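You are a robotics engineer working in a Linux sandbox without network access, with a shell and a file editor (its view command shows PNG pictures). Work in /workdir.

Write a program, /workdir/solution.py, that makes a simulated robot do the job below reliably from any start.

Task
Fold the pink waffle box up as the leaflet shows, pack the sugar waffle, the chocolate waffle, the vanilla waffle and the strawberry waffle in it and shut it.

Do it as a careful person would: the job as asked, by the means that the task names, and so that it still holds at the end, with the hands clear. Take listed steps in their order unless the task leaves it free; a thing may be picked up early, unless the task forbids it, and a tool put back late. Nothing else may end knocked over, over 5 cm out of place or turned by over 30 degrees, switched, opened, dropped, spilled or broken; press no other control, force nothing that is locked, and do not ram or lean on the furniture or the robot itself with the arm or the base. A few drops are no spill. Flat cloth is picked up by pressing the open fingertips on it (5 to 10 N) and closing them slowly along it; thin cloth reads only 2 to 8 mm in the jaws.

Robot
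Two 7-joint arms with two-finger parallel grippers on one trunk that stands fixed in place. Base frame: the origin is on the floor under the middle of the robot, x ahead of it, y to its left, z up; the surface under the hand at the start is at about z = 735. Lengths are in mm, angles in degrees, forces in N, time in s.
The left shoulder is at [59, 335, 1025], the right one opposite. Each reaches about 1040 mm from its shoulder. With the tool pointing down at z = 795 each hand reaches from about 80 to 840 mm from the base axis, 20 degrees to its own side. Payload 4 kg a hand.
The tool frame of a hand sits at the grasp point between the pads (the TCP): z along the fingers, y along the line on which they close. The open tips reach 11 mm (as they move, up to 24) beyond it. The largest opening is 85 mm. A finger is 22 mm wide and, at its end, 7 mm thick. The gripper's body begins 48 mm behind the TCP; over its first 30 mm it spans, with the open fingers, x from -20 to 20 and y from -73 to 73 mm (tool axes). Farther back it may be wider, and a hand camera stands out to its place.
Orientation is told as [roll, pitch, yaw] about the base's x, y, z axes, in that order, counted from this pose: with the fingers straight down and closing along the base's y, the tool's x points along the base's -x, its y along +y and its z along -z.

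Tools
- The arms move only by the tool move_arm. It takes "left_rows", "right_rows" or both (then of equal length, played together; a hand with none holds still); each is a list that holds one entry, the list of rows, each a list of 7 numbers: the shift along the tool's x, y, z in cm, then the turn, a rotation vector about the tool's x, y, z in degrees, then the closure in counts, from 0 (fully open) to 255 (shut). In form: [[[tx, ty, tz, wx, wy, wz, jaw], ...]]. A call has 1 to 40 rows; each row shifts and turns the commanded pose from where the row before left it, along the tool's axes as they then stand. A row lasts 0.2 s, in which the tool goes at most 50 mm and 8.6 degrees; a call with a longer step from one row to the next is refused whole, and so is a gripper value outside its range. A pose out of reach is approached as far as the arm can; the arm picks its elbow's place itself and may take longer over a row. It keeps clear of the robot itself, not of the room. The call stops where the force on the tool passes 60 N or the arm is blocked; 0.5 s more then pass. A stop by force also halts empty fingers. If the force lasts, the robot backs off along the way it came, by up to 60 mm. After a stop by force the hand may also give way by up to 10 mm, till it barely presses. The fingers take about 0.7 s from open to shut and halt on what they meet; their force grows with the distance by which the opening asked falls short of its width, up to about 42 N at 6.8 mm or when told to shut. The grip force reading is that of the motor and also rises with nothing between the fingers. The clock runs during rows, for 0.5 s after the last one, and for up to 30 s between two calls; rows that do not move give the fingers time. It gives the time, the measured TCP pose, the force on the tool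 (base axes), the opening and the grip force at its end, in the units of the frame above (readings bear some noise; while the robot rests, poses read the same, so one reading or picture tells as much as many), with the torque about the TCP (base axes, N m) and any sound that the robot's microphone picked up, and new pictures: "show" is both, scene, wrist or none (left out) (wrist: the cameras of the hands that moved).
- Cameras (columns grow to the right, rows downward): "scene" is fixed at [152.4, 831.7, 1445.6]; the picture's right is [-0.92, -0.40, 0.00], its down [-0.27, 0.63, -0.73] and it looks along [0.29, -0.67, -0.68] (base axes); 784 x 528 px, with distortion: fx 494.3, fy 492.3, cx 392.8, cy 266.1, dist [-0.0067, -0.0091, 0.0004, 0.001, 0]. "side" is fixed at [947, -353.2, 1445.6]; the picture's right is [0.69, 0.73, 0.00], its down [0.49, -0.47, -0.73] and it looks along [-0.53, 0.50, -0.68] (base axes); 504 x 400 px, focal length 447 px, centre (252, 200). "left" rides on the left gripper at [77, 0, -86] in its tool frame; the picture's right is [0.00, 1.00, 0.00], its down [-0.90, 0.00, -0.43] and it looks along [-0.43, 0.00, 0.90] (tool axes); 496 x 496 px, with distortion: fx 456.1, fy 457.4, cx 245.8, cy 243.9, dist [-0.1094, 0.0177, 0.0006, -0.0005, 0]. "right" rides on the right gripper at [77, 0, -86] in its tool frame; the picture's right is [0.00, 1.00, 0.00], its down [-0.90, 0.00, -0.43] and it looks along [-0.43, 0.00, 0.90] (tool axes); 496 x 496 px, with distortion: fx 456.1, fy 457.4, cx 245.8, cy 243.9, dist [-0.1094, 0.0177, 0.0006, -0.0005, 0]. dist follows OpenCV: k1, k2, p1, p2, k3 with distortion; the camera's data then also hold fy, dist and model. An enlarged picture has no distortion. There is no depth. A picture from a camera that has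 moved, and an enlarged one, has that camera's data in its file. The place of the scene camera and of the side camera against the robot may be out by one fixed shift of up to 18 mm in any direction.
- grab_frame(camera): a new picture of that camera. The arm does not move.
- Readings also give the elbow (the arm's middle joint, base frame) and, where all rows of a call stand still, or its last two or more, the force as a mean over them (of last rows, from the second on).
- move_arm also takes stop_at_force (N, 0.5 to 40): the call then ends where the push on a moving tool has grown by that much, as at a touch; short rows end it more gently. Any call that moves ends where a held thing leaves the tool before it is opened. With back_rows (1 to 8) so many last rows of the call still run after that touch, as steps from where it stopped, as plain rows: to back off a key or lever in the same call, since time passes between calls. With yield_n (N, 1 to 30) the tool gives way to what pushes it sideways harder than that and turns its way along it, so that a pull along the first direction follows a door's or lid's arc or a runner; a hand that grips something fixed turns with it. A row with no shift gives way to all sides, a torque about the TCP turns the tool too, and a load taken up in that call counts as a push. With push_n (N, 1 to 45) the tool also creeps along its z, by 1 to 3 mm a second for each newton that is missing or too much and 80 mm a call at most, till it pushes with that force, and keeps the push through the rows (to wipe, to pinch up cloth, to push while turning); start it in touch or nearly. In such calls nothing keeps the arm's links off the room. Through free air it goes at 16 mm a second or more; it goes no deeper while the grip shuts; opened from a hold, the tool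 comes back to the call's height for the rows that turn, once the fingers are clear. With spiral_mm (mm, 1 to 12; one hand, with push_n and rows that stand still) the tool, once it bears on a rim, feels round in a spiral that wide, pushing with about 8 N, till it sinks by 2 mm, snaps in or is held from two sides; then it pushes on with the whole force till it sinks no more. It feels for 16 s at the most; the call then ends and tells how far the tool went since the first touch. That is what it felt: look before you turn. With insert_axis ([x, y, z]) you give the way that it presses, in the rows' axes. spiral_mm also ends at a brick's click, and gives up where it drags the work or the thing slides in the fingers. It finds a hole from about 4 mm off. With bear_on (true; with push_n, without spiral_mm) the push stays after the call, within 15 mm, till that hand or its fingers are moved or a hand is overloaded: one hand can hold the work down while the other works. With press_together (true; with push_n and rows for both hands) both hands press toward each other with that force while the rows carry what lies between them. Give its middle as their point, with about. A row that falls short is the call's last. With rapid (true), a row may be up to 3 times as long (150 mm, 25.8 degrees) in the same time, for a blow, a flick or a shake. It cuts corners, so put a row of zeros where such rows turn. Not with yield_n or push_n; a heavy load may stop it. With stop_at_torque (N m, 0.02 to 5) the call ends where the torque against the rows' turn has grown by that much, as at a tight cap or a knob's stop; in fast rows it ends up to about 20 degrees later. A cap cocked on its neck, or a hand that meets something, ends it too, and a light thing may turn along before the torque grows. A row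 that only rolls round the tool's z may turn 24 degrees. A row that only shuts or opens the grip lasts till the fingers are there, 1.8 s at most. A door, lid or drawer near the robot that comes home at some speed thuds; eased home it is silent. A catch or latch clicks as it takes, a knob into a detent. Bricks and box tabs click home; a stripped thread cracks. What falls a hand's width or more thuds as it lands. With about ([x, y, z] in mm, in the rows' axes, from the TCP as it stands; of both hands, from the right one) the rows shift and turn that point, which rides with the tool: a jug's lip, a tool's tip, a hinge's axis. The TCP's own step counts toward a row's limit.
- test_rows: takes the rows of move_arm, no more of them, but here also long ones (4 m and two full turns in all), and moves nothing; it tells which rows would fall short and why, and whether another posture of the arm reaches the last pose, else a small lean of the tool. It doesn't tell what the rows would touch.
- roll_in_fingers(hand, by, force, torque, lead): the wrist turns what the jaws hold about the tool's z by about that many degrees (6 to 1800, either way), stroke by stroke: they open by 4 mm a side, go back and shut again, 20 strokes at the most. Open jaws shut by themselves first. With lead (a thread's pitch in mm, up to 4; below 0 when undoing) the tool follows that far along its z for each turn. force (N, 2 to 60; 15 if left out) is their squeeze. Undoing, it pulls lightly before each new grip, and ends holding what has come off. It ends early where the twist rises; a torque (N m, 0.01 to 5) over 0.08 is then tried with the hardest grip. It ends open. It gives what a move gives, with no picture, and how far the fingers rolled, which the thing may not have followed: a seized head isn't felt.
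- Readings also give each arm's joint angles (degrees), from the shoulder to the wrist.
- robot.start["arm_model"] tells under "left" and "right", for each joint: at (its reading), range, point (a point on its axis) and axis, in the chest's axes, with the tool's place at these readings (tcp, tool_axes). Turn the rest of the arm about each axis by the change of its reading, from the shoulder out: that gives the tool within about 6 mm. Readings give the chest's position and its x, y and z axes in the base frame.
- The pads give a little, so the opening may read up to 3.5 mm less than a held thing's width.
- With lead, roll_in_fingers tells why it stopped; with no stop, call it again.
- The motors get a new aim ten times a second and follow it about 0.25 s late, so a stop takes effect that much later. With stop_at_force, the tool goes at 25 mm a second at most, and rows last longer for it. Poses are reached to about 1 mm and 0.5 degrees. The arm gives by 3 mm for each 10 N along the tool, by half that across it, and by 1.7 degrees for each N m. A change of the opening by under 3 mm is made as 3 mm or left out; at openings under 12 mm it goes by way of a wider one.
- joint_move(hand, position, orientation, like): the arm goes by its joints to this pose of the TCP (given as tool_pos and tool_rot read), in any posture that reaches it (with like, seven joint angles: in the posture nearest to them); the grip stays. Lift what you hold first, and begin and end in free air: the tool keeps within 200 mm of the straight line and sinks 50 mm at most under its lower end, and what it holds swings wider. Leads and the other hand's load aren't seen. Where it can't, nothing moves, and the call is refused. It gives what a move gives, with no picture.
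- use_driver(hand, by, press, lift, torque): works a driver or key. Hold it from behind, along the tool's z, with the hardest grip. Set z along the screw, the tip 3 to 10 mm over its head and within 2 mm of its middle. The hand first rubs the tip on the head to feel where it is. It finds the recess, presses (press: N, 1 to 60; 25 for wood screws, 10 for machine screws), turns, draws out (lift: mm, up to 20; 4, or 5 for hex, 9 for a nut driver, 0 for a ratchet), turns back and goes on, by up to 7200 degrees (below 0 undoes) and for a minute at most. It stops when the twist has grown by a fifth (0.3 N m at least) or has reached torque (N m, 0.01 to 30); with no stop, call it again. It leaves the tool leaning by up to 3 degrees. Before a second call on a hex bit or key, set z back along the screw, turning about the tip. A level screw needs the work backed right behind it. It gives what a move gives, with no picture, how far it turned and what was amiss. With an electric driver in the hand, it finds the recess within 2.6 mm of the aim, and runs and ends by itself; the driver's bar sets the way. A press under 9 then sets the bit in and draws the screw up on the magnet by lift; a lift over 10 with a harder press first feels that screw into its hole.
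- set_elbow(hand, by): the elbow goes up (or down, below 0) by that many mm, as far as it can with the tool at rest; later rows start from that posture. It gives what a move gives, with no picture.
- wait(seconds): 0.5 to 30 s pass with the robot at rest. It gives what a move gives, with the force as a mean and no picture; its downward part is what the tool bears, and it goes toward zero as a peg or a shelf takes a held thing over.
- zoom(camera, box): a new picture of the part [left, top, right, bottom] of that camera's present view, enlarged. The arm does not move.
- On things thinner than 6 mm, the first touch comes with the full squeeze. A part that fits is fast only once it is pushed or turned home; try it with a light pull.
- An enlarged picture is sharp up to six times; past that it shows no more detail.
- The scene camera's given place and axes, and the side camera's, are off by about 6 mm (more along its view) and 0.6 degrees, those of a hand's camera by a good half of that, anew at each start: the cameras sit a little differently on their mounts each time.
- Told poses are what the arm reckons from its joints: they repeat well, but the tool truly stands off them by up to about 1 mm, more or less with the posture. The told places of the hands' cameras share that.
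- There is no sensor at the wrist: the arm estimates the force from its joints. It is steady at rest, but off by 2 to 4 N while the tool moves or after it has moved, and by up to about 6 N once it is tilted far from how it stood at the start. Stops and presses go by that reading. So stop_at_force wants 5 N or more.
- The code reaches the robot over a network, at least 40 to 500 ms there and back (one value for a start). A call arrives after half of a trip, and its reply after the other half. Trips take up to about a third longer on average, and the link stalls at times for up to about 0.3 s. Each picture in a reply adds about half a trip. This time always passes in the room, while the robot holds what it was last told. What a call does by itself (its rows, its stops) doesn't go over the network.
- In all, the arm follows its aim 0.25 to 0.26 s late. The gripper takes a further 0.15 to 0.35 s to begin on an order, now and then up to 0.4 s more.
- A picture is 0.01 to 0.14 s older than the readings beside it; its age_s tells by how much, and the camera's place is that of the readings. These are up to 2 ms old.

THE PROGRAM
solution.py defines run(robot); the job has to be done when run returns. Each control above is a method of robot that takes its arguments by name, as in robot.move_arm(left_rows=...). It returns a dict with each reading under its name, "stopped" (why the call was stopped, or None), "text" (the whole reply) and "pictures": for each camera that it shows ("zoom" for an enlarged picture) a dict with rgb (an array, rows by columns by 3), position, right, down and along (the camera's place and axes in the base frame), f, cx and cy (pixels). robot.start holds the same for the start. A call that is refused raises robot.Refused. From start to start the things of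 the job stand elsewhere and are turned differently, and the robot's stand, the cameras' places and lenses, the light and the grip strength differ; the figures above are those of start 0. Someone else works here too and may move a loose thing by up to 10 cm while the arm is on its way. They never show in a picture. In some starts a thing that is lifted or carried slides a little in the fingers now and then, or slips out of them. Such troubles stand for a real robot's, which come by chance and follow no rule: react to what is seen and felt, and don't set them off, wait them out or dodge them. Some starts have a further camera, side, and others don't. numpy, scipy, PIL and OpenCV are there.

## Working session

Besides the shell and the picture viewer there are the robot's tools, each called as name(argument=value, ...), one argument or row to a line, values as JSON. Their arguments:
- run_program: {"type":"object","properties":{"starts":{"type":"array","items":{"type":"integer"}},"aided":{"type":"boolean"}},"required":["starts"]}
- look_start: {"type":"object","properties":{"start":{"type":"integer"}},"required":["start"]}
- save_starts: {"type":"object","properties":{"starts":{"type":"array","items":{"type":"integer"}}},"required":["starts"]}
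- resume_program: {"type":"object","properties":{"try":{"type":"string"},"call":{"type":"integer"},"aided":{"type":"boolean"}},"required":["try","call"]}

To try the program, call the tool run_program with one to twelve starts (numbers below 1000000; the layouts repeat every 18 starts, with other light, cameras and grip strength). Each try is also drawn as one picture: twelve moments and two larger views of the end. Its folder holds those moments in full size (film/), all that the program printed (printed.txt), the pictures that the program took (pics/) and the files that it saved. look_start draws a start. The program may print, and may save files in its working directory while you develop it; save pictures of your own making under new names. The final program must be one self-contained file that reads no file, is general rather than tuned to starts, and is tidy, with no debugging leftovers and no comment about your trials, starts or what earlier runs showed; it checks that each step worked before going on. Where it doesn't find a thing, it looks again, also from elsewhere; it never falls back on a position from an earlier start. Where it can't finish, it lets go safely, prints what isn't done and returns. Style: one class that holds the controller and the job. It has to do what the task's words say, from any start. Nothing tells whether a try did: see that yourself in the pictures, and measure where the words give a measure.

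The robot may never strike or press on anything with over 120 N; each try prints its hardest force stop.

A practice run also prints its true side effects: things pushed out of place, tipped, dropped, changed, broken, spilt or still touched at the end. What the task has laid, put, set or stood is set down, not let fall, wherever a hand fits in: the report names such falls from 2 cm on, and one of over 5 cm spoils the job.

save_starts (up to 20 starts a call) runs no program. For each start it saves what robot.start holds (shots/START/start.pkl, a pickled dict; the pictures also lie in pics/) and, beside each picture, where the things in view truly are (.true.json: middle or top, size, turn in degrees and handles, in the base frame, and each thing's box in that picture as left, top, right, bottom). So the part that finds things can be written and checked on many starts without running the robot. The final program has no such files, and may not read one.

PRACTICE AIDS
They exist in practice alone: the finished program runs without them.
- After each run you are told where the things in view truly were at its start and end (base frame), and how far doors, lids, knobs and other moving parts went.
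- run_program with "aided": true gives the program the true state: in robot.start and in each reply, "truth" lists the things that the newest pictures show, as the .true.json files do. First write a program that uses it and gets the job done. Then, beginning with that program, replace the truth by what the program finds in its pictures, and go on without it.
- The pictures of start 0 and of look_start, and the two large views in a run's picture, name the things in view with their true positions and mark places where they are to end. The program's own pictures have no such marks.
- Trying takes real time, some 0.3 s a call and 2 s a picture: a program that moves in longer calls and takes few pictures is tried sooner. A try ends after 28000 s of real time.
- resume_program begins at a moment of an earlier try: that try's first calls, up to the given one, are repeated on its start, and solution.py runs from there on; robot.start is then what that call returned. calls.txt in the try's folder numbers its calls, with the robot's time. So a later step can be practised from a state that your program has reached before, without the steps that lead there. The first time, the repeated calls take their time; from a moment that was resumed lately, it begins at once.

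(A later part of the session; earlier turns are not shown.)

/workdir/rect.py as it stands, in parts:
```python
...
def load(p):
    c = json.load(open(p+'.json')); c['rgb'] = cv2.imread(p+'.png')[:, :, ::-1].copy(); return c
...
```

```bash
cd /workdir; cut -c1-230 runs/029_start1/printed.txt | head -150; ls runs/029_start1 runs/029_start1/film runs/029_start1/pics; cat p.sh; cat rect.py; cat off.py
```

```text
#96 197s r tip [-61.5 218.8   9.5] lag [-0.5  0.2  0.1] att [-89.9  -0.1 -24.9] F [-0.6  1.9  0.7] w85.2 g0.1 q [ 37  62 -31  74  23  29  24] 
#97 199s r tip [-60.5 220.2   7. ] lag [-1.5 -1.1  2.6] att [-89.9   0.1 -25.2] F [-5.3 -8.  28.1] w85.6 g0.7 q [ 37  63 -31  74  23  29  24] 
#98 200s r tip [-61.2 220.2   6.8] lag [-4.  -8.   2.9] att [-90.   -0.4 -26.1] F [-1.1  0.6 31. ] w86.0 g0.9 q [ 37  63 -31  75  23  27  24] 
#99 201s l tip [161.7 229.1   5. ] lag [-0.2 -0.2 -0.1] att [4.5 0.  0.9] F [ 0.1 -1.  -1.2] w54.8 g0.0 q [-10  58 -29  74  29  54 152] 
#100 203s l tip [161.6 228.7   0.9] lag [-0.1  0.3 -5.9] att [4.5 0.  0.8] F [ 0.3 -0.4  0.7] w55.2 g0.9 q [-10  59 -29  74  29  54 151] touch
#101 205s l tip [155.5 229.3   2.4] lag [-7.3 -0.4 -2. ] att [ 4.4 -1.3  0.8] F [12.7 -0.7 -0.3] w54.8 g0.0 q [-10  57 -28  78  30  51 150] 
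#102 206s l tip [155.4 229.6   1.9] lag [-4.9 -0.6 -1.5] att [ 4.4 -0.9  0.7] F [ 9.4 -0.7  0.2] w54.8 g0.2 q [-10  57 -28  78  30  52 150] 
#103 212s l tip [ 90.7 229.   14.8] lag [-0.5 -0.  -2.1] att [ 0.  -0.2  0.2] F [ 0.3 -0.1  4.7] w55.2 g1.0 q [-12  51 -30  91  32  46 149] 
#105 222s l tip [131.5 229.4  50.4] lag [-0.4 -0.5  0.5] att [ 0.  -0.1  0.2] F [ 0.2 -1.  -0.1] w54.8 g0.1 q [-12  52 -32  81  30  56 154] 
== far wing #106 box [480.   51.9   0. ] est-true [-0.7 -1.3 -0.2] tilt 0 iw=94.9 lbe=86.8 ls=89.0 rbe=89.0 rlw=90.0 rs=89.9
#107 224s r tip [-61.3 219.   25.4] lag [-0.7 -0.  29.6] att [-89.7  -0.2 -24.8] F [-0.1  1.6 -2.3] w85.2 g0.1 q [ 37  61 -31  74  22  31  24] 
#108 226s r tip [ -0.8  44.  100.3] lag [0.8 0.4 0.2] att [-90.   -0.1 -25. ] F [ 0.3  1.8 -0.1] w85.2 g0.0 q [ 11  49 -41  90  19  34  39] 
#109 229s l tip [-164.8  228.2   70. ] lag [-0.1  0.7  0.5] att [ 0.  -0.1  0.2] F [-1.  -1.  -0.7] w54.8 g0.2 q [-16  23 -34 137  29  26 138] 
#110 231s r tip [ 25.  218.6   9.8] lag [ 0.   0.4 -0.2] att [-90.   -0.1 -25. ] F [ 0.9  2.  -0.8] w85.2 g0.0 q [ 33  69 -34  58  20  40  35] 
#111 232s r tip [ 26.1 220.2   7.1] lag [-1.1 -1.1  2.6] att [-90.    0.  -25.4] F [-3.9 -7.4 25.6] w85.6 g0.7 q [ 33  70 -34  58  20  40  35] 
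#112 234s r tip [ 24.8 220.2   6.9] lag [-5.1 -7.6  2.8] att [-90.2  -0.4 -26.4] F [ 0.3  2.1 31.6] w86.0 g1.2 q [ 32  69 -34  60  20  38  35] 
#113 235s l tip [-161.5  228.4    4.4] lag [-0.   0.5  0.5] att [ 4.9  0.1 -0.6] F [-0.9 -1.3 -0.7] w54.8 g0.2 q [  2  33 -12 140  45  11 118] 
#114 236s l tip [-161.6  228.7    1. ] lag [ 0.1  0.2 -6.1] att [ 4.9 -0.  -0.6] F [-0.7  0.4 -0.5] w54.8 g0.1 q [  3  34 -11 140  46   9 118] touch
#115 238s l tip [-156.2  228.     0.8] lag [8.2 1.  0. ] att [ 3.7  1.  -0.6] F [-14.3  -2.1   6.9] w55.6 g1.9 q [ -1  35 -16 138  45  13 120] 
#116 239s l tip [-156.3  227.8    0.7] lag [5.3 1.1 0. ] att [ 4.   0.7 -0.5] F [-9.8 -0.9  5.4] w55.2 g1.5 q [  0  35 -14 138  45  12 120] 
#117 246s l tip [-90.1 228.3  14.4] lag [-0.6  0.8 -1.5] att [ 0.1 -0.2 -0.2] F [-1.4  0.1  3.6] w55.2 g0.8 q [-11  37 -27 127  42  25 130] 
#119 256s l tip [-130.7  228.8   50.7] lag [-0.2  0.3  0.4] att [ 0.  -0.1 -0.2] F [-0.1 -0.1 -1. ] w54.8 g0.1 q [-16  30 -34 132  37  27 132] 
== near wing #120 box [481.   52.9   0. ] est-true [-1.7 -2.3 -0.2] tilt 0 lbe=86.8 llw=91.1 ls=89.0 rbe=89.0 rlw=90.0 rs=89.9
#121 258s r tip [ 24.2 217.7  21.6] lag [ 0.8  1.3 33.4] att [-90.3  -0.1 -24.8] F [ 0.2  1.2 -0.9] w85.2 g0.0 q [ 33  68 -34  58  20  41  34] 
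#122 260s l tip [-164.4  370.    70.2] lag [-0.6 -0.   0.3] att [ 0.1  0.  -0.1] F [ 0.1 -1.4 -0.6] w54.8 g0.0 q [-53  27 -43 135  38  31 160] 
#123 262s r tip [  0.3 195.2  10.7] lag [-0.3 -0.2 -0.5] att [-90.1   0.1 -28.2] F [-0.1  1.4  0.4] w85.2 g0.0 q [ 29  65 -34  71  19  30  34] 
#124 263s r tip [  1.7 196.7   7.6] lag [-1.7 -1.6  2.6] att [-90.2   0.1 -28.6] F [-4.7 -6.7 27. ] w86.0 g1.6 q [ 29  66 -34  71  19  29  35] 
#125 264s r tip [  1.  196.6   7.4] lag [-4.1 -9.2  2.9] att [-90.3  -0.5 -29.6] F [-2.2  2.8 31.1] w86.0 g1.1 q [ 28  66 -35  72  20  27  35] 
#126 272s l tip [ -0.3 355.3   5.4] lag [ 0.3  1.2 -0.4] att [-86.4  -0.5  -0.1] F [-1.8 -0.4  0.1] w70.0 g0.0 q [  7  43  26 112 -33  32 -52] 
#127 274s l tip [ -0.1 354.9   0.9] lag [ 0.1  1.6 -5.9] att [-86.5  -0.6  -0.1] F [-1.7  0.4  0.9] w70.0 g0.1 q [  7  43  25 112 -34  32 -52] touch
#128 276s l tip [  0.2 352.5   1.1] lag [-0.2 -9.6 -0.6] att [-86.8  -0.8  -0.8] F [-1.2 14.9  0.3] w70.0 g0.1 q [  8  43  25 112 -33  31 -53] 
#129 277s l tip [  0.2 352.7   1. ] lag [-0.2 -5.8 -0.5] att [-86.7  -0.8  -0.6] F [-1.   9.8  0.4] w70.0 g0.1 q [  8  43  25 112 -33  31 -52] 
#130 282s l tip [  0.5 305.1  30.3] lag [-0.4 -2.1 -0.7] att [-89.7  -0.1   0.1] F [0.3 2.5 1.8] w70.0 g1.2 q [ 15  40  28 112 -30  36 -58] 
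#132 292s l tip [  0.6 324.7  52.3] lag [-0.5 -0.3  0.2] att [-89.9  -0.1   0.3] F [-0.1 -1.2 -0.6] w70.0 g0.1 q [ 13  37  29 110 -28  39 -57] 
== flap #133 box [482.   53.1   0. ] est-true [-2.7 -2.5 -0.2] tilt 0 iw=94.9 lbe=86.8 llw=91.1 ls=89.0 lf=59.6 rbe=89.0 rlw=90.0 rs=89.8
#134 293s r tip [  0.8 194.4  24.4] lag [-0.8  0.6 31.2] att [-89.8   0.1 -28.1] F [-1.2  1.5 -1.8] w85.2 g0.0 q [ 29  64 -35  71  19  31  35] 
== flaps #135 box [481.7  52.9  -0. ] est-true [-2.4 -2.3 -0.2] tilt 0 iw=94.9 lbe=86.8 llw=91.1 ls=89.0 lf=59.6 rbe=89.0 rlw=90.0 rs=89.8
@@ MARK flaps call 135 clock 293.4
#136 296s r tip [-23.4   6.   10.6] lag [ 1.4 -0.9  1.2] att [-90.2   0.  -38.2] F [-0.1  1.7  0.8] w85.2 g0.1 q [ -3  62 -45 106  22   7  51] 
#137 297s r tip [-23.    5.8   9.4] lag [ 1.  -0.7  2.4] att [-90.2  -0.1 -38.2] F [-4.3 -3.6 23.2] w85.6 g0.8 q [ -3  63 -45 106  22   7  51] 
#138 298s r tip [-23.3   5.7   9.5] lag [-1.6 -4.4  2.3] att [-90.2  -0.3 -38.6] F [ 1.   4.1 21.8] w85.6 g0.4 q [ -3  63 -45 107  22   6  51] 
#139 304s l tip [102.7 208.1  52.8] lag [-0.7 -0.6  0.2] att [89.9  0.1 50. ] F [2.5 1.9 1.2] w30.0 g0.2 q [-40  67 -40  81 -13  56 115] 
#140 307s l tip [101.5 161.1  14.2] lag [ 0.5 -0.1 -0.3] att [90.1  0.1 49.9] F [1.1 0.9 2.2] w2.4 g26.7 q [-37  70 -40  84 -14  48 115] 
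#141 309s l tip [101.3 145.8  48.6] lag [ 0.6 -1.4  1.3] att [90.3  0.1 19.9] F [-0.2  2.  -0.4] w2.4 g27.1 q [-12  48 -23  88  -4  44  89] 
== 30 #142 box [482.   52.8  -0. ] est-true [-0.3  0.1 -0. ] tilt 0 bw=27.4 fw=89.4 iw=94.9 lbe=86.8 ls=88.9 lid=2.8 lf=59.6 rbe=89.0 rlw=89.7 rs=89.8 wt=84.2
#143 312s l tip [101.6  73.2  77.3] lag [ 0.3 -0.6 -0.8] att [ 90.2   0.3 -40.1] F [-2.5  1.3  1. ] w2.4 g26.9 q [41 66  8 48 24 92 48] 
== 90 #144 box [481.8  52.6   0.2] est-true [-0.1  0.3 -0.2] tilt 0 bw=88.7 fw=89.4 iw=94.9 lbe=89.5 ls=88.9 lid=1.4 rbe=89.5 rlw=89.8 rs=89.8 wt=84.2
#146 324s l tip [102.1 124.8 138.1] lag [-0.1 -0.7 -0.2] att [90.1 -0.  -0. ] F [-1.6 -0.9 -1.8] w30.0 g0.2 q [11 40 -9 78  6 63 69] 
#147 327s r tip [-23.3   5.4  35.5] lag [ 1.3 -0.3 14.5] att [-90.5  -0.2 -38.2] F [-0.   2.6 -1.1] w85.2 g0.1 q [ -4  60 -47 107  21   9  50] 
#148 330s l tip [ -0.4 330.6 206.2] lag [ 0.5 -0.7  0.8] att [-179.9   -0.1    0.2] F [-0.9 -0.1 -0.5] w30.0 g0.1 q [ 2 20 13 98 -5 63 12] 
== free #149 box [481.8  52.2  -0. ] est-true [-0.1  0.7 -0. ] tilt 0 bw=37.6 fw=89.4 iw=94.9 lbe=86.9 ls=88.9 lf=59.6 rbe=89.1 rs=89.8 wt=84.2
@@ MARK raised call 149 clock 330.2
#150 334s r tip [ -88.5 -204.    19.2] lag [-1.4 -0.2 -1. ] att [-44.6   0.3   0.1] F [-0.7  0.5 -1.6] w68.4 g0.0 q [  2  43 -38 118  47  35  63] 
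#151 336s r tip [ -88.3 -204.2   15.3] lag [-1.6 -0.  -0.7] att [-44.6   0.3   0.1] F [-0.9  0.2 -0.7] w53.2 g13.2 q [  2  43 -38 118  47  35  63] stopped in row 1 (right hand): the held thing left the tool; the comma
#152 339s r tip [45.4 40.1 26.7] lag [0.6 0.  0.3] att [-0.   0.1 -0.2] F [ 0.4  0.9 -0.7] w49.6 g3.8 q [ 23  67 -48  61  47  70 113] 
#153 340s r tip [45.9 39.7 13.4] lag [ 0.1  0.3 -1.4] att [-0.   0.1 -0.1] F [-0.6  0.3  2.8] w49.6 g4.0 q [ 23  68 -49  61  48  69 112] 
#154 341s r tip [45.8 39.8 13.4] lag [0.2 0.2 0.3] att [-0.   0.1 -0.1] F [-0.1  0.1  0.2] w58.3 g0.1 q [ 23  68 -49  61  48  69 112] 
#155 342s r tip [45.  40.3 83.3] lag [ 1.  -0.2  0.3] att [-0.   0.1 -0.2] F [ 0.8  0.7 -2. ] w58.0 g0.0 q [ 23  63 -51  58  45  76 114] 
#156 345s r tip [-147.1 -256.7   17.8] lag [1.3 0.5 0.4] att [-50.2   0.2   0.1] F [-0.8 -0.1 -0.2] w68.4 g0.0 q [  1  37 -32 132  51  24  54] 
#157 347s r tip [-146.7 -256.1   14.4] lag [ 0.9 -0.2 -0.6] att [-50.1   0.    0.1] F [-1.5 -0.4  2.6] w48.8 g5.2 q [  1  36 -32 132  51  24  54] 
#158 350s r tip [-46.1  40.2  26.4] lag [ 0.  -0.2  0.4] att [0.  0.2 0.1] F [-0.2  1.4 -0.8] w48.8 g4.5 q [ 24  61 -50  78  49  63  99] 
#159 351s r tip [-45.6  39.7  12.8] lag [-0.4  0.3 -1. ] att [0.  0.1 0.1] F [-0.   1.   3.6] w48.8 g5.0 q [ 24  62 -49  78  49  62  98] 
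#160 352s r tip [-45.9  39.9  13.1] lag [-0.1  0.1  0.6] att [0.  0.1 0.1] F [0.3 1.  0.4] w58.3 g0.0 q [ 24  62 -49  78  50  61  98] 
#161 353s r tip [-46.2  39.9  83.7] lag [ 0.2  0.1 -0. ] att [0.  0.1 0. ] F [ 0.6  0.5 -1.9] w58.3 g0.0 q [ 24  57 -52  76  45  68 101] 
#162 356s r tip [ -11.8 -287.5   17.2] lag [-0.   0.3  1. ] att [-48.3   0.1  -0.1] F [ 1.   1.  -0.7] w68.4 g0.0 q [-13  47 -40 110  46  40  77] 
#163 357s r tip [ -11.6 -287.4   14.5] lag [-0.2  0.2 -0.6] att [-48.2  -0.   -0. ] F [1.6 1.  0.5] w49.2 g4.2 q [-13  47 -40 110  46  40  77] 
#164 360s r tip [ 45.9 -27.5  30.8] lag [0.1 0.4 0.6] att [-0.1  0.1  0.2] F [ 0.3  1.3 -1.2] w49.2 g4.3 q [ 14  63 -51  72  49  67 112] 
#165 362s r tip [ 45.8 -28.1  15.2] lag [0.2 1.  1.2] att [-0.1  0.1  0.3] F [0.7 0.5 0.5] w49.2 g3.8 q [ 14  65 -50  73  50  65 111] 
#166 363s r tip [ 45.9 -28.1  17.1] lag [0.1 1.  1. ] att [-0.2  0.1  0.2] F [0.8 0.5 0.9] w58.0 g0.1 q [ 14  65 -50  73  50  65 111] 
#167 364s r tip [ 46.  -27.8  87. ] lag [-0.   0.7  1.1] att [-0.1  0.1  0.2] F [ 1.   0.9 -0.9] w58.0 g0.1 q [ 14  59 -52  70  46  72 114] 
#168 367s r tip [ -66.2 -339.3   18.4] lag [-0.6 -0.  -0.3] att [-43.9   0.1   0.2] F [ 0.3  0.  -0.9] w68.0 g0.1 q [-20  42 -39 122  50  33  80] 
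#169 368s r tip [ -66.3 -339.4   14.6] lag [-0.5  0.1 -0.7] att [-43.9  -0.    0.3] F [0.2 0.4 0.7] w49.2 g3.9 q [-20  42 -39 122  50  33  80] 
#170 371s r tip [-46.2 -26.7  30.4] lag [ 0.1 -0.3  1. ] att [0.  0.2 0. ] F [ 1.   1.4 -1.1] w49.2 g4.6 q [ 16  57 -50  89  49  58  99] 
#171 372s r tip [-46.2 -26.8  16.2] lag [ 0.1 -0.2  0.2] att [-0.1  0.2 -0. ] F [1.4 1.  1.2] w49.2 g3.8 q [ 16  58 -49  90  50  56  98] 
#172 374s r tip [-46.2 -26.8  18. ] lag [ 0.1 -0.2  0.1] att [-0.1  0.2 -0. ] F [1.4 1.  1.7] w58.0 g0.1 q [ 16  58 -49  90  50  56  98] 
#173 375s r tip [-45.7 -27.   88.1] lag [-0.3  0.  -0. ] att [-0.   0.1 -0.1] F [ 0.4  0.4 -0.4] w58.0 g0.0 q [ 14  53 -54  87  46  64 102] 
== packed #174 box [481.8  52.2  -0. ] est-true [0. 0. 0.] tilt 0 bw=37.6 fw=89.4 iw=94.9 lbe=86.9 ls=88.9 lf=59.6 rbe=89.1 rs=89.8 wt=84.2
@@ MARK packed call 174 clock 374.9
#175 378s r tip [  0.2 -84.3  55.1] lag [-0.2 -0.2  0.6] att [-90.1   0.1 -28. ] F [-0.1  1.3  1.6] w85.2 g0.0 q [-10  52 -46 105  21  24  52] 
#176 380s r tip [  0.9 -84.7  51.7] lag [-0.9  0.2  4. ] att [-90.   0. -28.] F [-2.9 -0.5 12. ] w85.6 g1.0 q [ -9  53 -46 105  21  24  52] 
#177 381s r tip [  0.  -85.   51.3] lag [-2.  -0.8  4.4] att [-90.2  -0.3 -28.1] F [ 0.7  1.4 10.1] w85.6 g1.3 q [-10  53 -46 106  21  23  52] 
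#178 384s l tip [ -0.3 348.3  45.7] lag [ 0.3 -0.3  0.7] att [-180.     0.1   33.1] F [0.9 0.2 1.6] w76.0 g0.1 q [-28  47   3  98 -36  59  56] 
#179 390s l tip [ -0.6  65.3 119.6] lag [ 0.6 -0.4  0.2] att [-180.     0.1   33.2] F [1.6 0.5 2.5] w76.0 g0.2 q [  2  34  -4 109 -47  44  31] 
== 122 #180 box [481.9  52.3  -0.1] est-true [-0.1 -0.1  0.1] tilt 0 bw=90.5 fw=89.5 iw=94.9 lbe=90.1 llw=91.1 lid=31.2 lf=59.5 rbe=90.0 rlw=90.0 rs=89.8 wt=84.2
#181 391s r tip [  0.2 -84.8  78.3] lag [-0.2  0.3  9.6] att [-90.2   0.  -27.8] F [-0.1  1.7 -2. ] w85.2 g0.1 q [-11  50 -48 104  20  27  52] 
#182 392s r tip [  -0.3 -147.2   96.5] lag [0.3 0.6 0.5] att [-89.9  -0.2 -28.2] F [-0.2  2.6 -1.3] w85.2 g0.1 q [-22  48 -53 107  20  30  58] 
#183 395s l tip [-0.5 55.6 57. ] lag [ 0.5 -0.5  0.6] att [-180.     0.1   33.1] F [1.  1.4 2.2] w76.0 g0.5 q [  0  42  -8 111 -52  36  39] 
== 156 #184 box [481.2  48.3  -0.1] est-true [0.6 3.9 0.1] tilt 0 bw=90.5 fw=89.4 iw=94.9 lbe=90.0 llw=91.1 lid=64.4 lf=59.5 rbe=90.0 rlw=90.0 rs=89.8 wt=84.2
#185 398s r tip [ -0.2 -87.3  85.1] lag [0.2 0.5 0.7] att [-90.   -0.2 -28.1] F [ 1.3 -0.9  1.6] w85.2 g0.4 q [-12  49 -49 104  20  28  52] 
== 60 #186 box [481.4  50.6  -0.3] est-true [0.4 1.6 0.3] tilt 0 bw=85.2 fw=89.4 iw=94.9 lbe=89.2 llw=91.0 lid=72.0 lf=80.3 rbe=89.3 rlw=90.0 rs=89.8 wt=84.2
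#187 400s r tip [ -0.1 -73.3  81.9] lag [0.1 0.5 0.1] att [-90.   -0.2 -28.1] F [-0.9 -2.9 -0.6] w85.2 g0.5 q [ -9  50 -48 104  20  27  51] 
== 90 #188 box [481.4  50.8  -0.1] est-true [0.4 1.4 0.1] tilt 0 bw=85.1 fw=89.4 iw=94.9 lbe=89.2 llw=91.0 lid=71.5 lf=109.5 rbe=89.3 rlw=90.0 rs=89.8 wt=84.2
#189 401s r tip [ -0.1 -76.1  78.1] lag [ 0.1  0.2 -0.2] att [-90.   -0.2 -28.2] F [-1.2 -0.1  0.6] w85.2 g1.1 q [-10  50 -48 104  20  26  51] 
#190 402s l tip [ 0.8 55.5 55.4] lag [-0.8 -0.4 -2.5] att [180.    0.   33.2] F [1.2 2.4 5.8] w76.8 g2.3 q [  0  42  -8 111 -52  35  39] 
#191 402s r tip [ -0.1 -78.5  69.6] lag [0.1 0.5 0. ] att [-90.   -0.3 -28.2] F [-0.9 -0.7  1.2] w85.2 g0.6 q [ -9  51 -47 105  20  25  51] 
== lid 20.0 #192 box [481.4  51.4  -0.2] est-true [0.4 0.8 0.2] tilt 0 bw=85.8 fw=89.4 iw=94.9 lbe=89.3 llw=90.7 lid=75.5 lf=104.2 rbe=89.3 rlw=89.8 rs=89.8 wt=84.2
#193 403s l tip [ 0.1 55.3 50.6] lag [-0.1 -0.3 -2.6] att [179.8   0.1  33.3] F [0.7 2.6 6.6] w76.8 g3.6 q [  0  43  -9 111 -53  35  40] 
#194 404s r tip [  0.  -81.8  58.8] lag [-0.   0.3  0.1] att [-90.   -0.2 -28.2] F [-0.5 -0.9  1.4] w85.2 g0.4 q [ -9  52 -46 105  21  24  52] 
== lid 16.0 #195 box [481.2  52.3  -0.1] est-true [ 0.6 -0.1  0.1] tilt 0 bw=86.2 fw=89.4 iw=94.9 lbe=89.3 llw=90.5 lid=79.2 lf=98.7 rbe=89.4 rlw=89.8 rs=89.8 wt=84.2
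#196 405s l tip [ 0.2 55.7 46.1] lag [-0.2 -0.8 -1.7] att [179.9   0.1  33.1] F [0.2 2.8 5.3] w76.3 g2.4 q [  0  43  -9 111 -53  34  40] 
#197 406s r tip [ -0.1 -83.7  56.4] lag [0.1 0.3 0.3] att [-90.   -0.2 -28.1] F [-0.2 -0.6  0.9] w85.2 g0.3 q [-10  52 -46 105  21  24  52] 
== lid 13.0 #198 box [481.2  52.3  -0.1] est-true [ 0.6 -0.1  0.1] tilt 0 bw=86.3 fw=89.4 iw=94.9 lbe=89.3 llw=90.5 lid=80.1 lf=95.3 rbe=89.4 rlw=89.7 rs=89.8 wt=84.2
#199 407s l tip [ 0.3 55.5 43.1] lag [-0.3 -0.6 -2. ] att [-180.    -0.    33.2] F [1.9 2.6 6.3] w76.8 g3.3 q [  0  44  -9 111 -53  34  41] 
#200 408s r tip [  0.  -85.1  56.1] lag [-0.   0.3  0.3] att [-90.   -0.2 -28.1] F [-0.9 -0.2 -0.3] w85.2 g0.4 q [-10  52 -46 105  21  24  52] 
== lid 10.0 #201 box [481.2  52.3  -0.1] est-true [ 0.6 -0.1  0.1] tilt 0 bw=86.5 fw=89.4 iw=94.9 lbe=89.3 llw=90.5 lid=81.9 lf=91.8 rbe=89.4 rlw=89.7 rs=89.8 wt=84.2
#202 409s r tip [  -0.6 -154.2   86.5] lag [ 0.7 -0.6 -0.1] att [-89.9  -0.3 -28.2] F [-1.2  1.3 -0.7] w85.2 g0.1 q [-23  50 -52 108  20  29  58] 
== alone #203 box [481.2  52.3  -0.1] est-true [ 0.6 -0.1  0.1] tilt 0 bw=86.6 fw=89.4 iw=94.9 lbe=89.3 llw=90.5 lid=82.3 lf=91.8 rbe=89.4 rlw=89.7 rs=89.8 wt=84.2
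#204 411s l tip [-0.1 53.5 26.2] lag [ 0.1  1.  -0.7] att [179.9   0.1  33.4] F [ 1.4 -0.6  5. ] w76.3 g2.0 q [ -1  46 -11 111 -55  32  44] 
== down #205 box [481.2  51.7   0.1] est-true [ 0.6  0.5 -0.1] tilt 0 bw=87.6 fw=89.4 iw=94.9 lbe=89.6 llw=90.4 lid=94.6 lf=85.1 rbe=89.4 rlw=89.6 rs=89.8 wt=84.2
#207 419s l tip [-0.  64.7 44.5] lag [ 0.  -0.1  0.9] att [-180.     0.1   33.1] F [ 0.8 -1.   0.6] w76.0 g0.0 q [ -1  44  -9 111 -52  35  41] 
== shut #208 box [481.2  51.7   0.1] est-true [ 0.6  0.5 -0.1] tilt 0 bw=87.6 fw=89.4 iw=94.9 lbe=89.5 llw=90.4 lid=94.7 lf=85.1 rbe=89.4 rlw=89.6 rs=89.8 wt=84.2
== later #210 box [481.2  51.7   0.1] est-true [ 0.6  0.5 -0.1] tilt 0 bw=87.6 fw=89.4 iw=94.9 lbe=89.5 llw=90.4 lid=94.7 lf=85.1 rbe=89.4 rlw=89.6 rs=89.8 wt=84.2
#211 424s l tip [ -0.4  65.2 195.3] lag [ 0.4 -0.6  0.1] att [180.   0.  33.] F [ 1.5 -0.7  1.2] w76.0 g0.0 q [  3  26  -3 104 -40  54  20] 
== up #212 box [481.2  51.7   0.1] est-true [ 0.6  0.5 -0.1] tilt 0 bw=87.6 fw=89.4 iw=94.9 lbe=89.5 lid=94.7 lf=85.1 rbe=89.4 rlw=89.6 rs=89.8 wt=84.2
== end #214 box [481.2  51.8   0. ] est-true [ 0.6  0.4 -0. ] tilt 0 bw=87.6 fw=89.4 iw=94.9 llw=90.4 ls=89.6 lid=94.7 lf=85.1 rlw=89.6 rs=89.8 wt=84.2
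== end #215 box [481.2  51.8   0. ] est-true [0. 0. 0.] tilt 0 bw=87.6 fw=89.4 iw=94.9 llw=90.4 ls=89.6 lid=94.7 lf=85.1 rlw=89.6 rs=89.8 wt=84.2
runs/029_start1:
calls.txt
film
film.png
log.json
mark_flaps.pkl
mark_packed.pkl
mark_raised.pkl
pics
printed.txt
solution.py
texts.txt

runs/029_start1/film:
00_194s.png
01_205s.png
02_232s.png
03_246s.png
04_274s.png
05_290s.png
06_324s.png
07_342s.png
08_380s.png
09_400s.png
10_440s.png
11_440s.png

runs/029_start1/pics:
126_side.json
126_side.png
139_side.json
139_side.png
155_side.json
155_side.png
171_side.json
171_side.png
173_side.json
173_side.png
181_side.json
181_side.png
183_side.json
183_side.png
189_side.json
189_side.png
216_side.json
216_side.png
223_side.json
223_side.png
227_side.json
227_side.png
229_side.json
229_side.png
232_side.json
232_side.png
236_side.json
236_side.png
239_side.json
239_side.png
242_side.json
242_side.png
245_side.json
245_side.png
247_side.json
247_side.png
249_side.json
249_side.png
252_side.json
252_side.png
255_side.json
255_side.png
257_side.json
257_side.png
259_scene.json
259_scene.png
260_side.json
260_side.png
#!/bin/bash
# print the log of the newest (or given) run compactly
d=${1:-$(ls -d runs/* | tail -1)}
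cut -c1-${2:-330} $d/printed.txt
import json, numpy as np, cv2
from scipy.spatial.transform import Rotation as Rot
def load(p):
    c = json.load(open(p+'.json')); c['rgb'] = cv2.imread(p+'.png')[:, :, ::-1].copy(); return c
def project(c, P):
    P = np.asarray(P, float) - np.array(c['position'])
    z = P @ np.array(c['along']); x = P @ np.array(c['right'])/z; y = P @ np.array(c['down'])/z
    d = c.get('dist')
    if d is not None:
        r2 = x*x+y*y; k = 1+d[0]*r2+d[1]*r2*r2+d[4]*r2**3
        x, y = x*k+2*d[2]*x*y+d[3]*(r2+2*x*x), y*k+d[2]*(r2+2*y*y)+2*d[3]*x*y
    return np.stack([c['f']*x+c['cx'], c.get('fy', c['f'])*y+c['cy']], -1)
def ortho(c, cen, yaw, xr, yr, s=3, z=737):
    # image: columns = box y, rows = box x
    Y, X = np.meshgrid(np.arange(yr[0], yr[1], 1/s), np.arange(xr[0], xr[1], 1/s))
    a = np.radians(yaw)
    P = np.stack([cen[0]+X*np.cos(a)-Y*np.sin(a), cen[1]+X*np.sin(a)+Y*np.cos(a), 0*X+z], -1)
    uv = project(c, P).astype(np.float32)
    return cv2.remap(c['rgb'], uv[..., 0], uv[..., 1], cv2.INTER_LINEAR)
def grid(im, xr, yr, s, step=20):
    im = im.copy()
    for x in range(int(np.ceil(xr[0]/step))*step, int(xr[1]), step):
        r = int(round((x-xr[0])*s)); cv2.putText(im, str(x), (0, r), 0, .4, (255,255,0), 1)
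        for y in range(int(np.ceil(yr[0]/step))*step, int(yr[1]), step):
            cc = int(round((y-yr[0])*s)); cv2.drawMarker(im, (cc, r), (0,255,255), cv2.MARKER_CROSS, 5, 1)
    for y in range(int(np.ceil(yr[0]/step))*step, int(yr[1]), step):
        cv2.putText(im, str(y), (int(round((y-yr[0])*s)), 10), 0, .4, (255,255,0), 1)
    return im
import pickle, glob, numpy as np
txt=''.join(open(p).read() for p in sorted(glob.glob('/workdir/src/[a-z]_*.py')) if 'z_run' not in p)
exec(txt)
np.set_printoptions(precision=1, suppress=True, linewidth=220)
class Fake:
    def __init__(s,k): s.start=pickle.load(open(f'/workdir/shots/{k}/start.pkl','rb'))
def job(k): return WaffleBoxJob(Fake(k))
def chain(j,h,q):
    tcp,ax,pts,d=j.kinematics(h,np.array(q,float)); return np.array([pts[1],pts[3],pts[5],tcp-100*ax[:,2],tcp])
def segd(a,b,c,d):
    t=np.linspace(0,1,41)[:,None]; P=a+t*(b-a); Q=c+t*(d-c); return np.linalg.norm(P[:,None]-Q[None],axis=2).min()
def table(j,ql,qr):
    L=chain(j,LEFT,ql); R=chain(j,RIGHT,qr)
    return np.array([[segd(L[i],L[i+1],R[k],R[k+1]) for k in range(4)] for i in range(4)]),L,R
```

View /workdir/runs/029_start1/film.png

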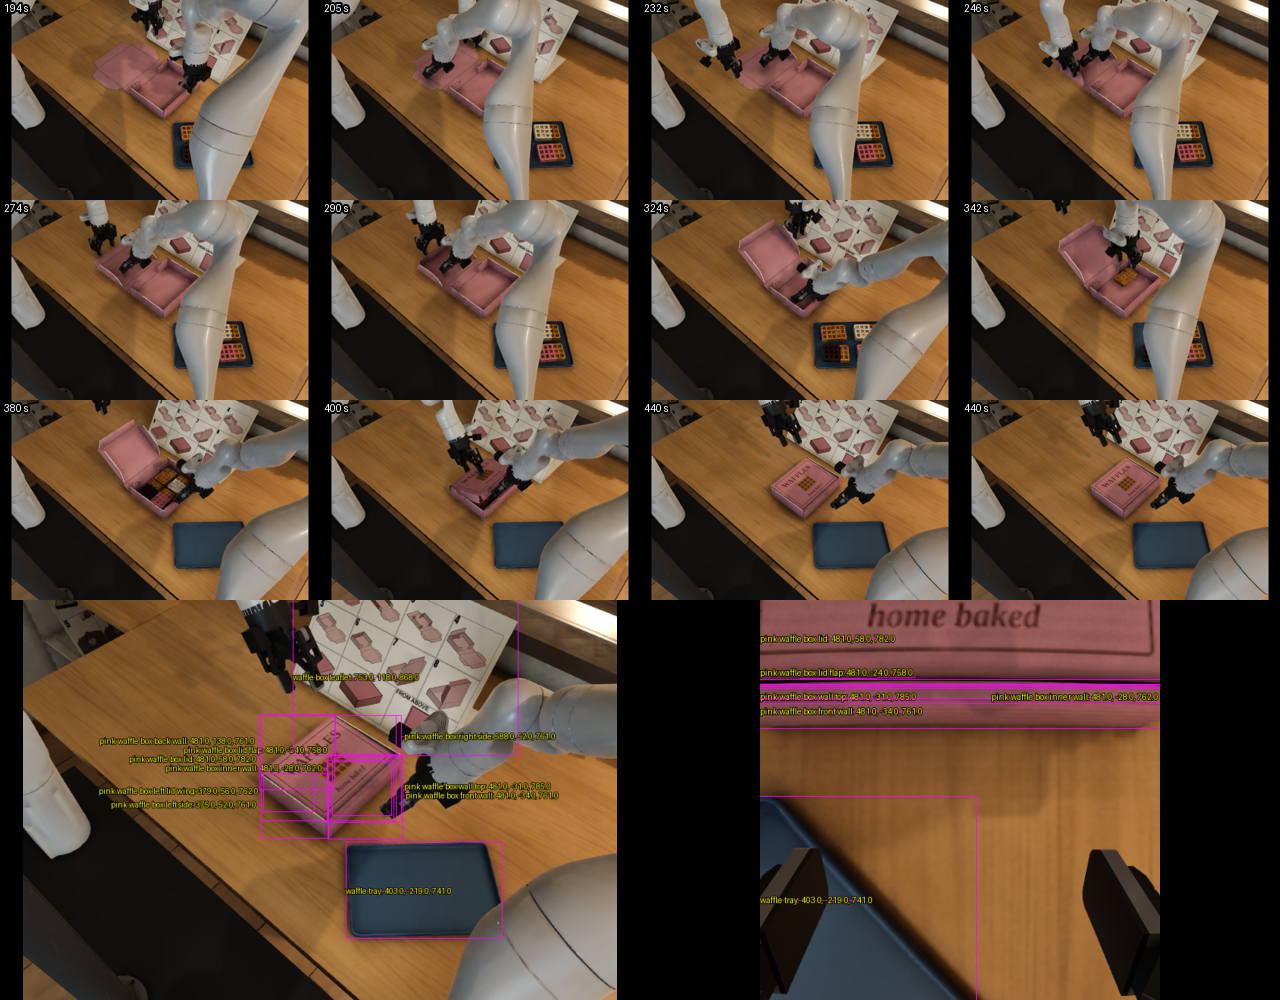

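```bash
cd /workdir; grep -n -i "leaflet" runs/029_start1/texts.txt | cut -c1-260 | awk '!s[substr($0,index($0,"leaflet"),120)]++' | head -20; for r in 021 022 023 027 028; do echo $r; grep -i "leaflet" runs/${r}_start1/texts.txt | cut -c1-200 | awk '!s[$0]++' | head -5; done; python3 -c "
import json
for t in json.load(open('shots/1/pics/000_scene.true.json')): print(t)
" | cut -c1-300 | head -40
```

```text
021
022
023
027
028
time_s
things
```

```bash
cd /workdir; python3 -c "
import cv2,glob,numpy as np
fs=sorted(glob.glob('runs/029_start1/film/*.png'))
ims=[cv2.imread(f) for f in fs]
print([i.shape for i in ims])
s=cv2.imread('shots/1/pics/000_scene.png')
row=[cv2.resize(i[0:200,380:784],None,fx=1,fy=1) for i in [s]+ims[:11]]
out=np.vstack([np.hstack(row[i:i+3]) for i in range(0,12,3)])
cv2.imwrite('view/leaf.png',out)
"
```

```text
[(400, 640, 3), (400, 640, 3), (400, 640, 3), (400, 640, 3), (400, 640, 3), (400, 640, 3), (400, 640, 3), (400, 640, 3), (400, 640, 3), (400, 640, 3), (400, 640, 3), (400, 640, 3)]Traceback (most recent call last):
  File "<string>", line 8, in <module>
    out=np.vstack([np.hstack(row[i:i+3]) for i in range(0,12,3)])
    return _nx.concatenate(arrs, 0, dtype=dtype, casting=casting)
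           ~~~~~~~~~~~~~~~^^^^^^^^^^^^^^^^^^^^^^^^^^^^^^^^^^^^^^^
ValueError: all the input array dimensions except for the concatenation axis must match exactly, but along dimension 1, the array at index 0 has size 924 and the array at index 1 has size 780
```

```bash
cd /workdir; python3 -c "
import cv2,glob,numpy as np, json
fs=sorted(glob.glob('runs/029_start1/film/*.png'))
ims=[cv2.imread(f) for f in fs]
row=[i[0:200,240:640] for i in ims]
out=np.vstack([np.hstack(row[i:i+3]) for i in range(0,12,3)])
cv2.imwrite('view/leaf.png',out)
for t in json.load(open('shots/1/pics/000_scene.true.json'))['things']: print(t)
" | cut -c1-260
```

```text
{'name': 'pink waffle box', 'centre': [380.0, 149.0, 736.0], 'size': [212.0, 171.0, 2.0], 'yaw': -6.0, 'tilt': 0, 'foot_top_z': [735.0, 737.0], 'box': [221, 179, 405, 321]}
{'name': 'sugar waffle', 'centre': [392.0, -152.0, 749.0], 'size': [84.0, 55.0, 20.0], 'yaw': 135.0, 'tilt': 0, 'foot_top_z': [739.0, 759.0], 'box': [446, 329, 516, 375]}
{'name': 'pink waffle box inside', 'top': [380.0, 150.0, 737.0], 'size': [186.0, 136.0], 'yaw': -6.0}
{'name': 'chocolate waffle', 'centre': [336.0, -204.0, 749.0], 'size': [84.0, 55.0, 20.0], 'yaw': 130.0, 'tilt': 0, 'foot_top_z': [739.0, 759.0], 'box': [451, 381, 523, 429]}
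{'name': 'vanilla waffle', 'centre': [470.0, -235.0, 749.0], 'size': [84.0, 55.0, 20.0], 'yaw': 132.0, 'tilt': 0, 'foot_top_z': [739.0, 759.0], 'box': [532, 327, 604, 372]}
{'name': 'strawberry waffle', 'centre': [415.0, -287.0, 749.0], 'size': [84.0, 55.0, 20.0], 'yaw': 136.0, 'tilt': 0, 'foot_top_z': [739.0, 759.0], 'box': [540, 378, 618, 429]}
{'name': 'pink waffle box right side', 'centre': [510.0, 136.0, 736.0], 'moves': 'turns', 'axis': [-0.1, -0.99, 0.0], 'pivot': [485.0, 138.0, 736.0], 'now': 0.0, 'shut_open': [90.0, 0.0], 'box': [333, 166, 427, 238]}
{'name': 'waffle box leaflet', 'centre': [738.0, 118.0, 868.0], 'size': [420.0, 193.0, 265.0], 'yaw': -92.0, 'tilt': 0, 'foot_top_z': [735.0, 1000.0], 'box': [351, -2, 647, 227]}
{'name': 'pink waffle box right front ear', 'centre': [498.0, 24.0, 736.0], 'handles': [[491.0, 2.0, 736.0]], 'moves': 'turns', 'axis': [-0.99, 0.1, 0.0], 'pivot': [502.0, 53.0, 736.0], 'now': -0.0, 'shut_open': [90.0, 0.0], 'box': [405, 223, 449, 261]}
{'name': 'pink waffle box right back ear', 'centre': [521.0, 244.0, 736.0], 'handles': [[518.0, 265.0, 736.0]], 'moves': 'turns', 'axis': [0.99, -0.1, 0.0], 'pivot': [519.0, 218.0, 736.0], 'now': 0.0, 'shut_open': [90.0, 0.0], 'box': [313, 152, 355, 179]}
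{'name': 'pink waffle box front wall', 'centre': [368.0, 39.0, 736.0], 'moves': 'turns', 'axis': [-0.99, 0.1, 0.0], 'pivot': [371.0, 64.0, 736.0], 'now': -0.0, 'shut_open': [90.0, 0.0], 'box': [291, 240, 428, 345]}
{'name': 'pink waffle box wall top', 'centre': [366.0, 13.0, 736.0], 'moves': 'turns', 'axis': [-0.99, 0.1, 0.0], 'pivot': [366.0, 16.0, 736.0], 'now': -0.0, 'shut_open': [90.0, 0.0], 'box': [315, 260, 429, 345]}
{'name': 'pink waffle box back wall', 'centre': [391.0, 258.0, 736.0], 'moves': 'turns', 'axis': [0.99, -0.1, 0.0], 'pivot': [388.0, 234.0, 736.0], 'now': -0.0, 'shut_open': [90.0, 0.0], 'box': [203, 163, 332, 249]}
{'name': 'pink waffle box inner wall', 'centre': [363.0, -14.0, 736.0], 'handles': [[361.0, -30.0, 736.0]], 'moves': 'turns', 'axis': [-0.99, 0.1, 0.0], 'pivot': [365.0, 10.0, 736.0], 'now': -0.0, 'shut_open': [90.0, 0.0], 'box': [317, 262, 450, 367]}
{'name': 'pink waffle box right lid wing', 'centre': [523.0, 354.0, 736.0], 'handles': [[538.0, 364.0, 736.0]], 'moves': 'turns', 'axis': [-0.1, -0.99, 0.0], 'pivot': [504.0, 353.0, 736.0], 'now': 0.0, 'shut_open': [90.0, 0.0], 'box': [256, 112, 315, 162]}
{'name': 'waffle tray', 'centre': [403.0, -219.0, 741.0], 'size': [170.0, 250.0, 12.0], 'yaw': 43.0, 'tilt': 0, 'foot_top_z': [735.0, 747.0], 'box': [426, 319, 639, 446]}
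```

View /workdir/view/leaf.png

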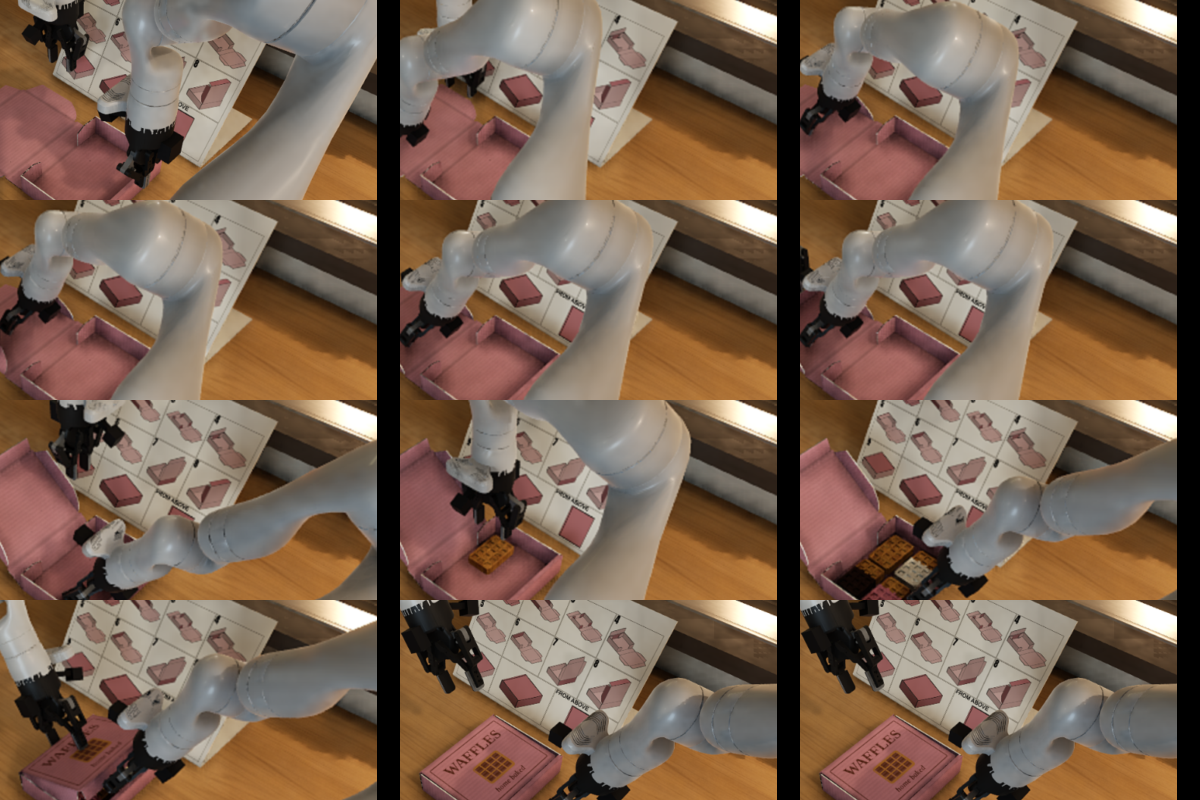

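```bash
cd /workdir; ls runs/02[0-3]_start1/film; ls pics view | head -80; python3 -c "
import cv2,glob,numpy as np, json
fs=sorted(glob.glob('runs/021_start1/film/*.png'))+sorted(glob.glob('runs/023_start1/film/*.png'))[:4]
ims=[cv2.imread(f) for f in fs]
row=[i[0:200,200:600] for i in ims]
out=np.vstack([np.hstack(row[i:i+4]) for i in range(0,16,4)])
cv2.imwrite('view/leaf.png',out)"
```

```text
runs/020_start1/film:
00_0s.png
01_11s.png
02_26s.png
03_46s.png
04_60s.png
05_74s.png
06_89s.png
07_102s.png
08_114s.png
09_136s.png
10_161s.png
11_168s.png

runs/021_start1/film:
00_30s.png
01_44s.png
02_60s.png
03_68s.png
04_80s.png
05_97s.png
06_108s.png
07_123s.png
08_138s.png
09_149s.png
10_170s.png
11_170s.png

runs/022_start1/film:
00_0s.png
01_0s.png
02_7s.png
03_13s.png
04_20s.png
05_26s.png
06_26s.png
07_31s.png
08_37s.png
09_43s.png
10_49s.png
11_49s.png

runs/023_start1/film:
00_153s.png
01_170s.png
02_191s.png
03_202s.png
04_223s.png
05_253s.png
06_270s.png
07_294s.png
08_310s.png
09_313s.png
10_329s.png
11_333s.png
pics:

view:
a.png
leaf.png
o.png
o1.png
scenes0.png
scenes1.png
```

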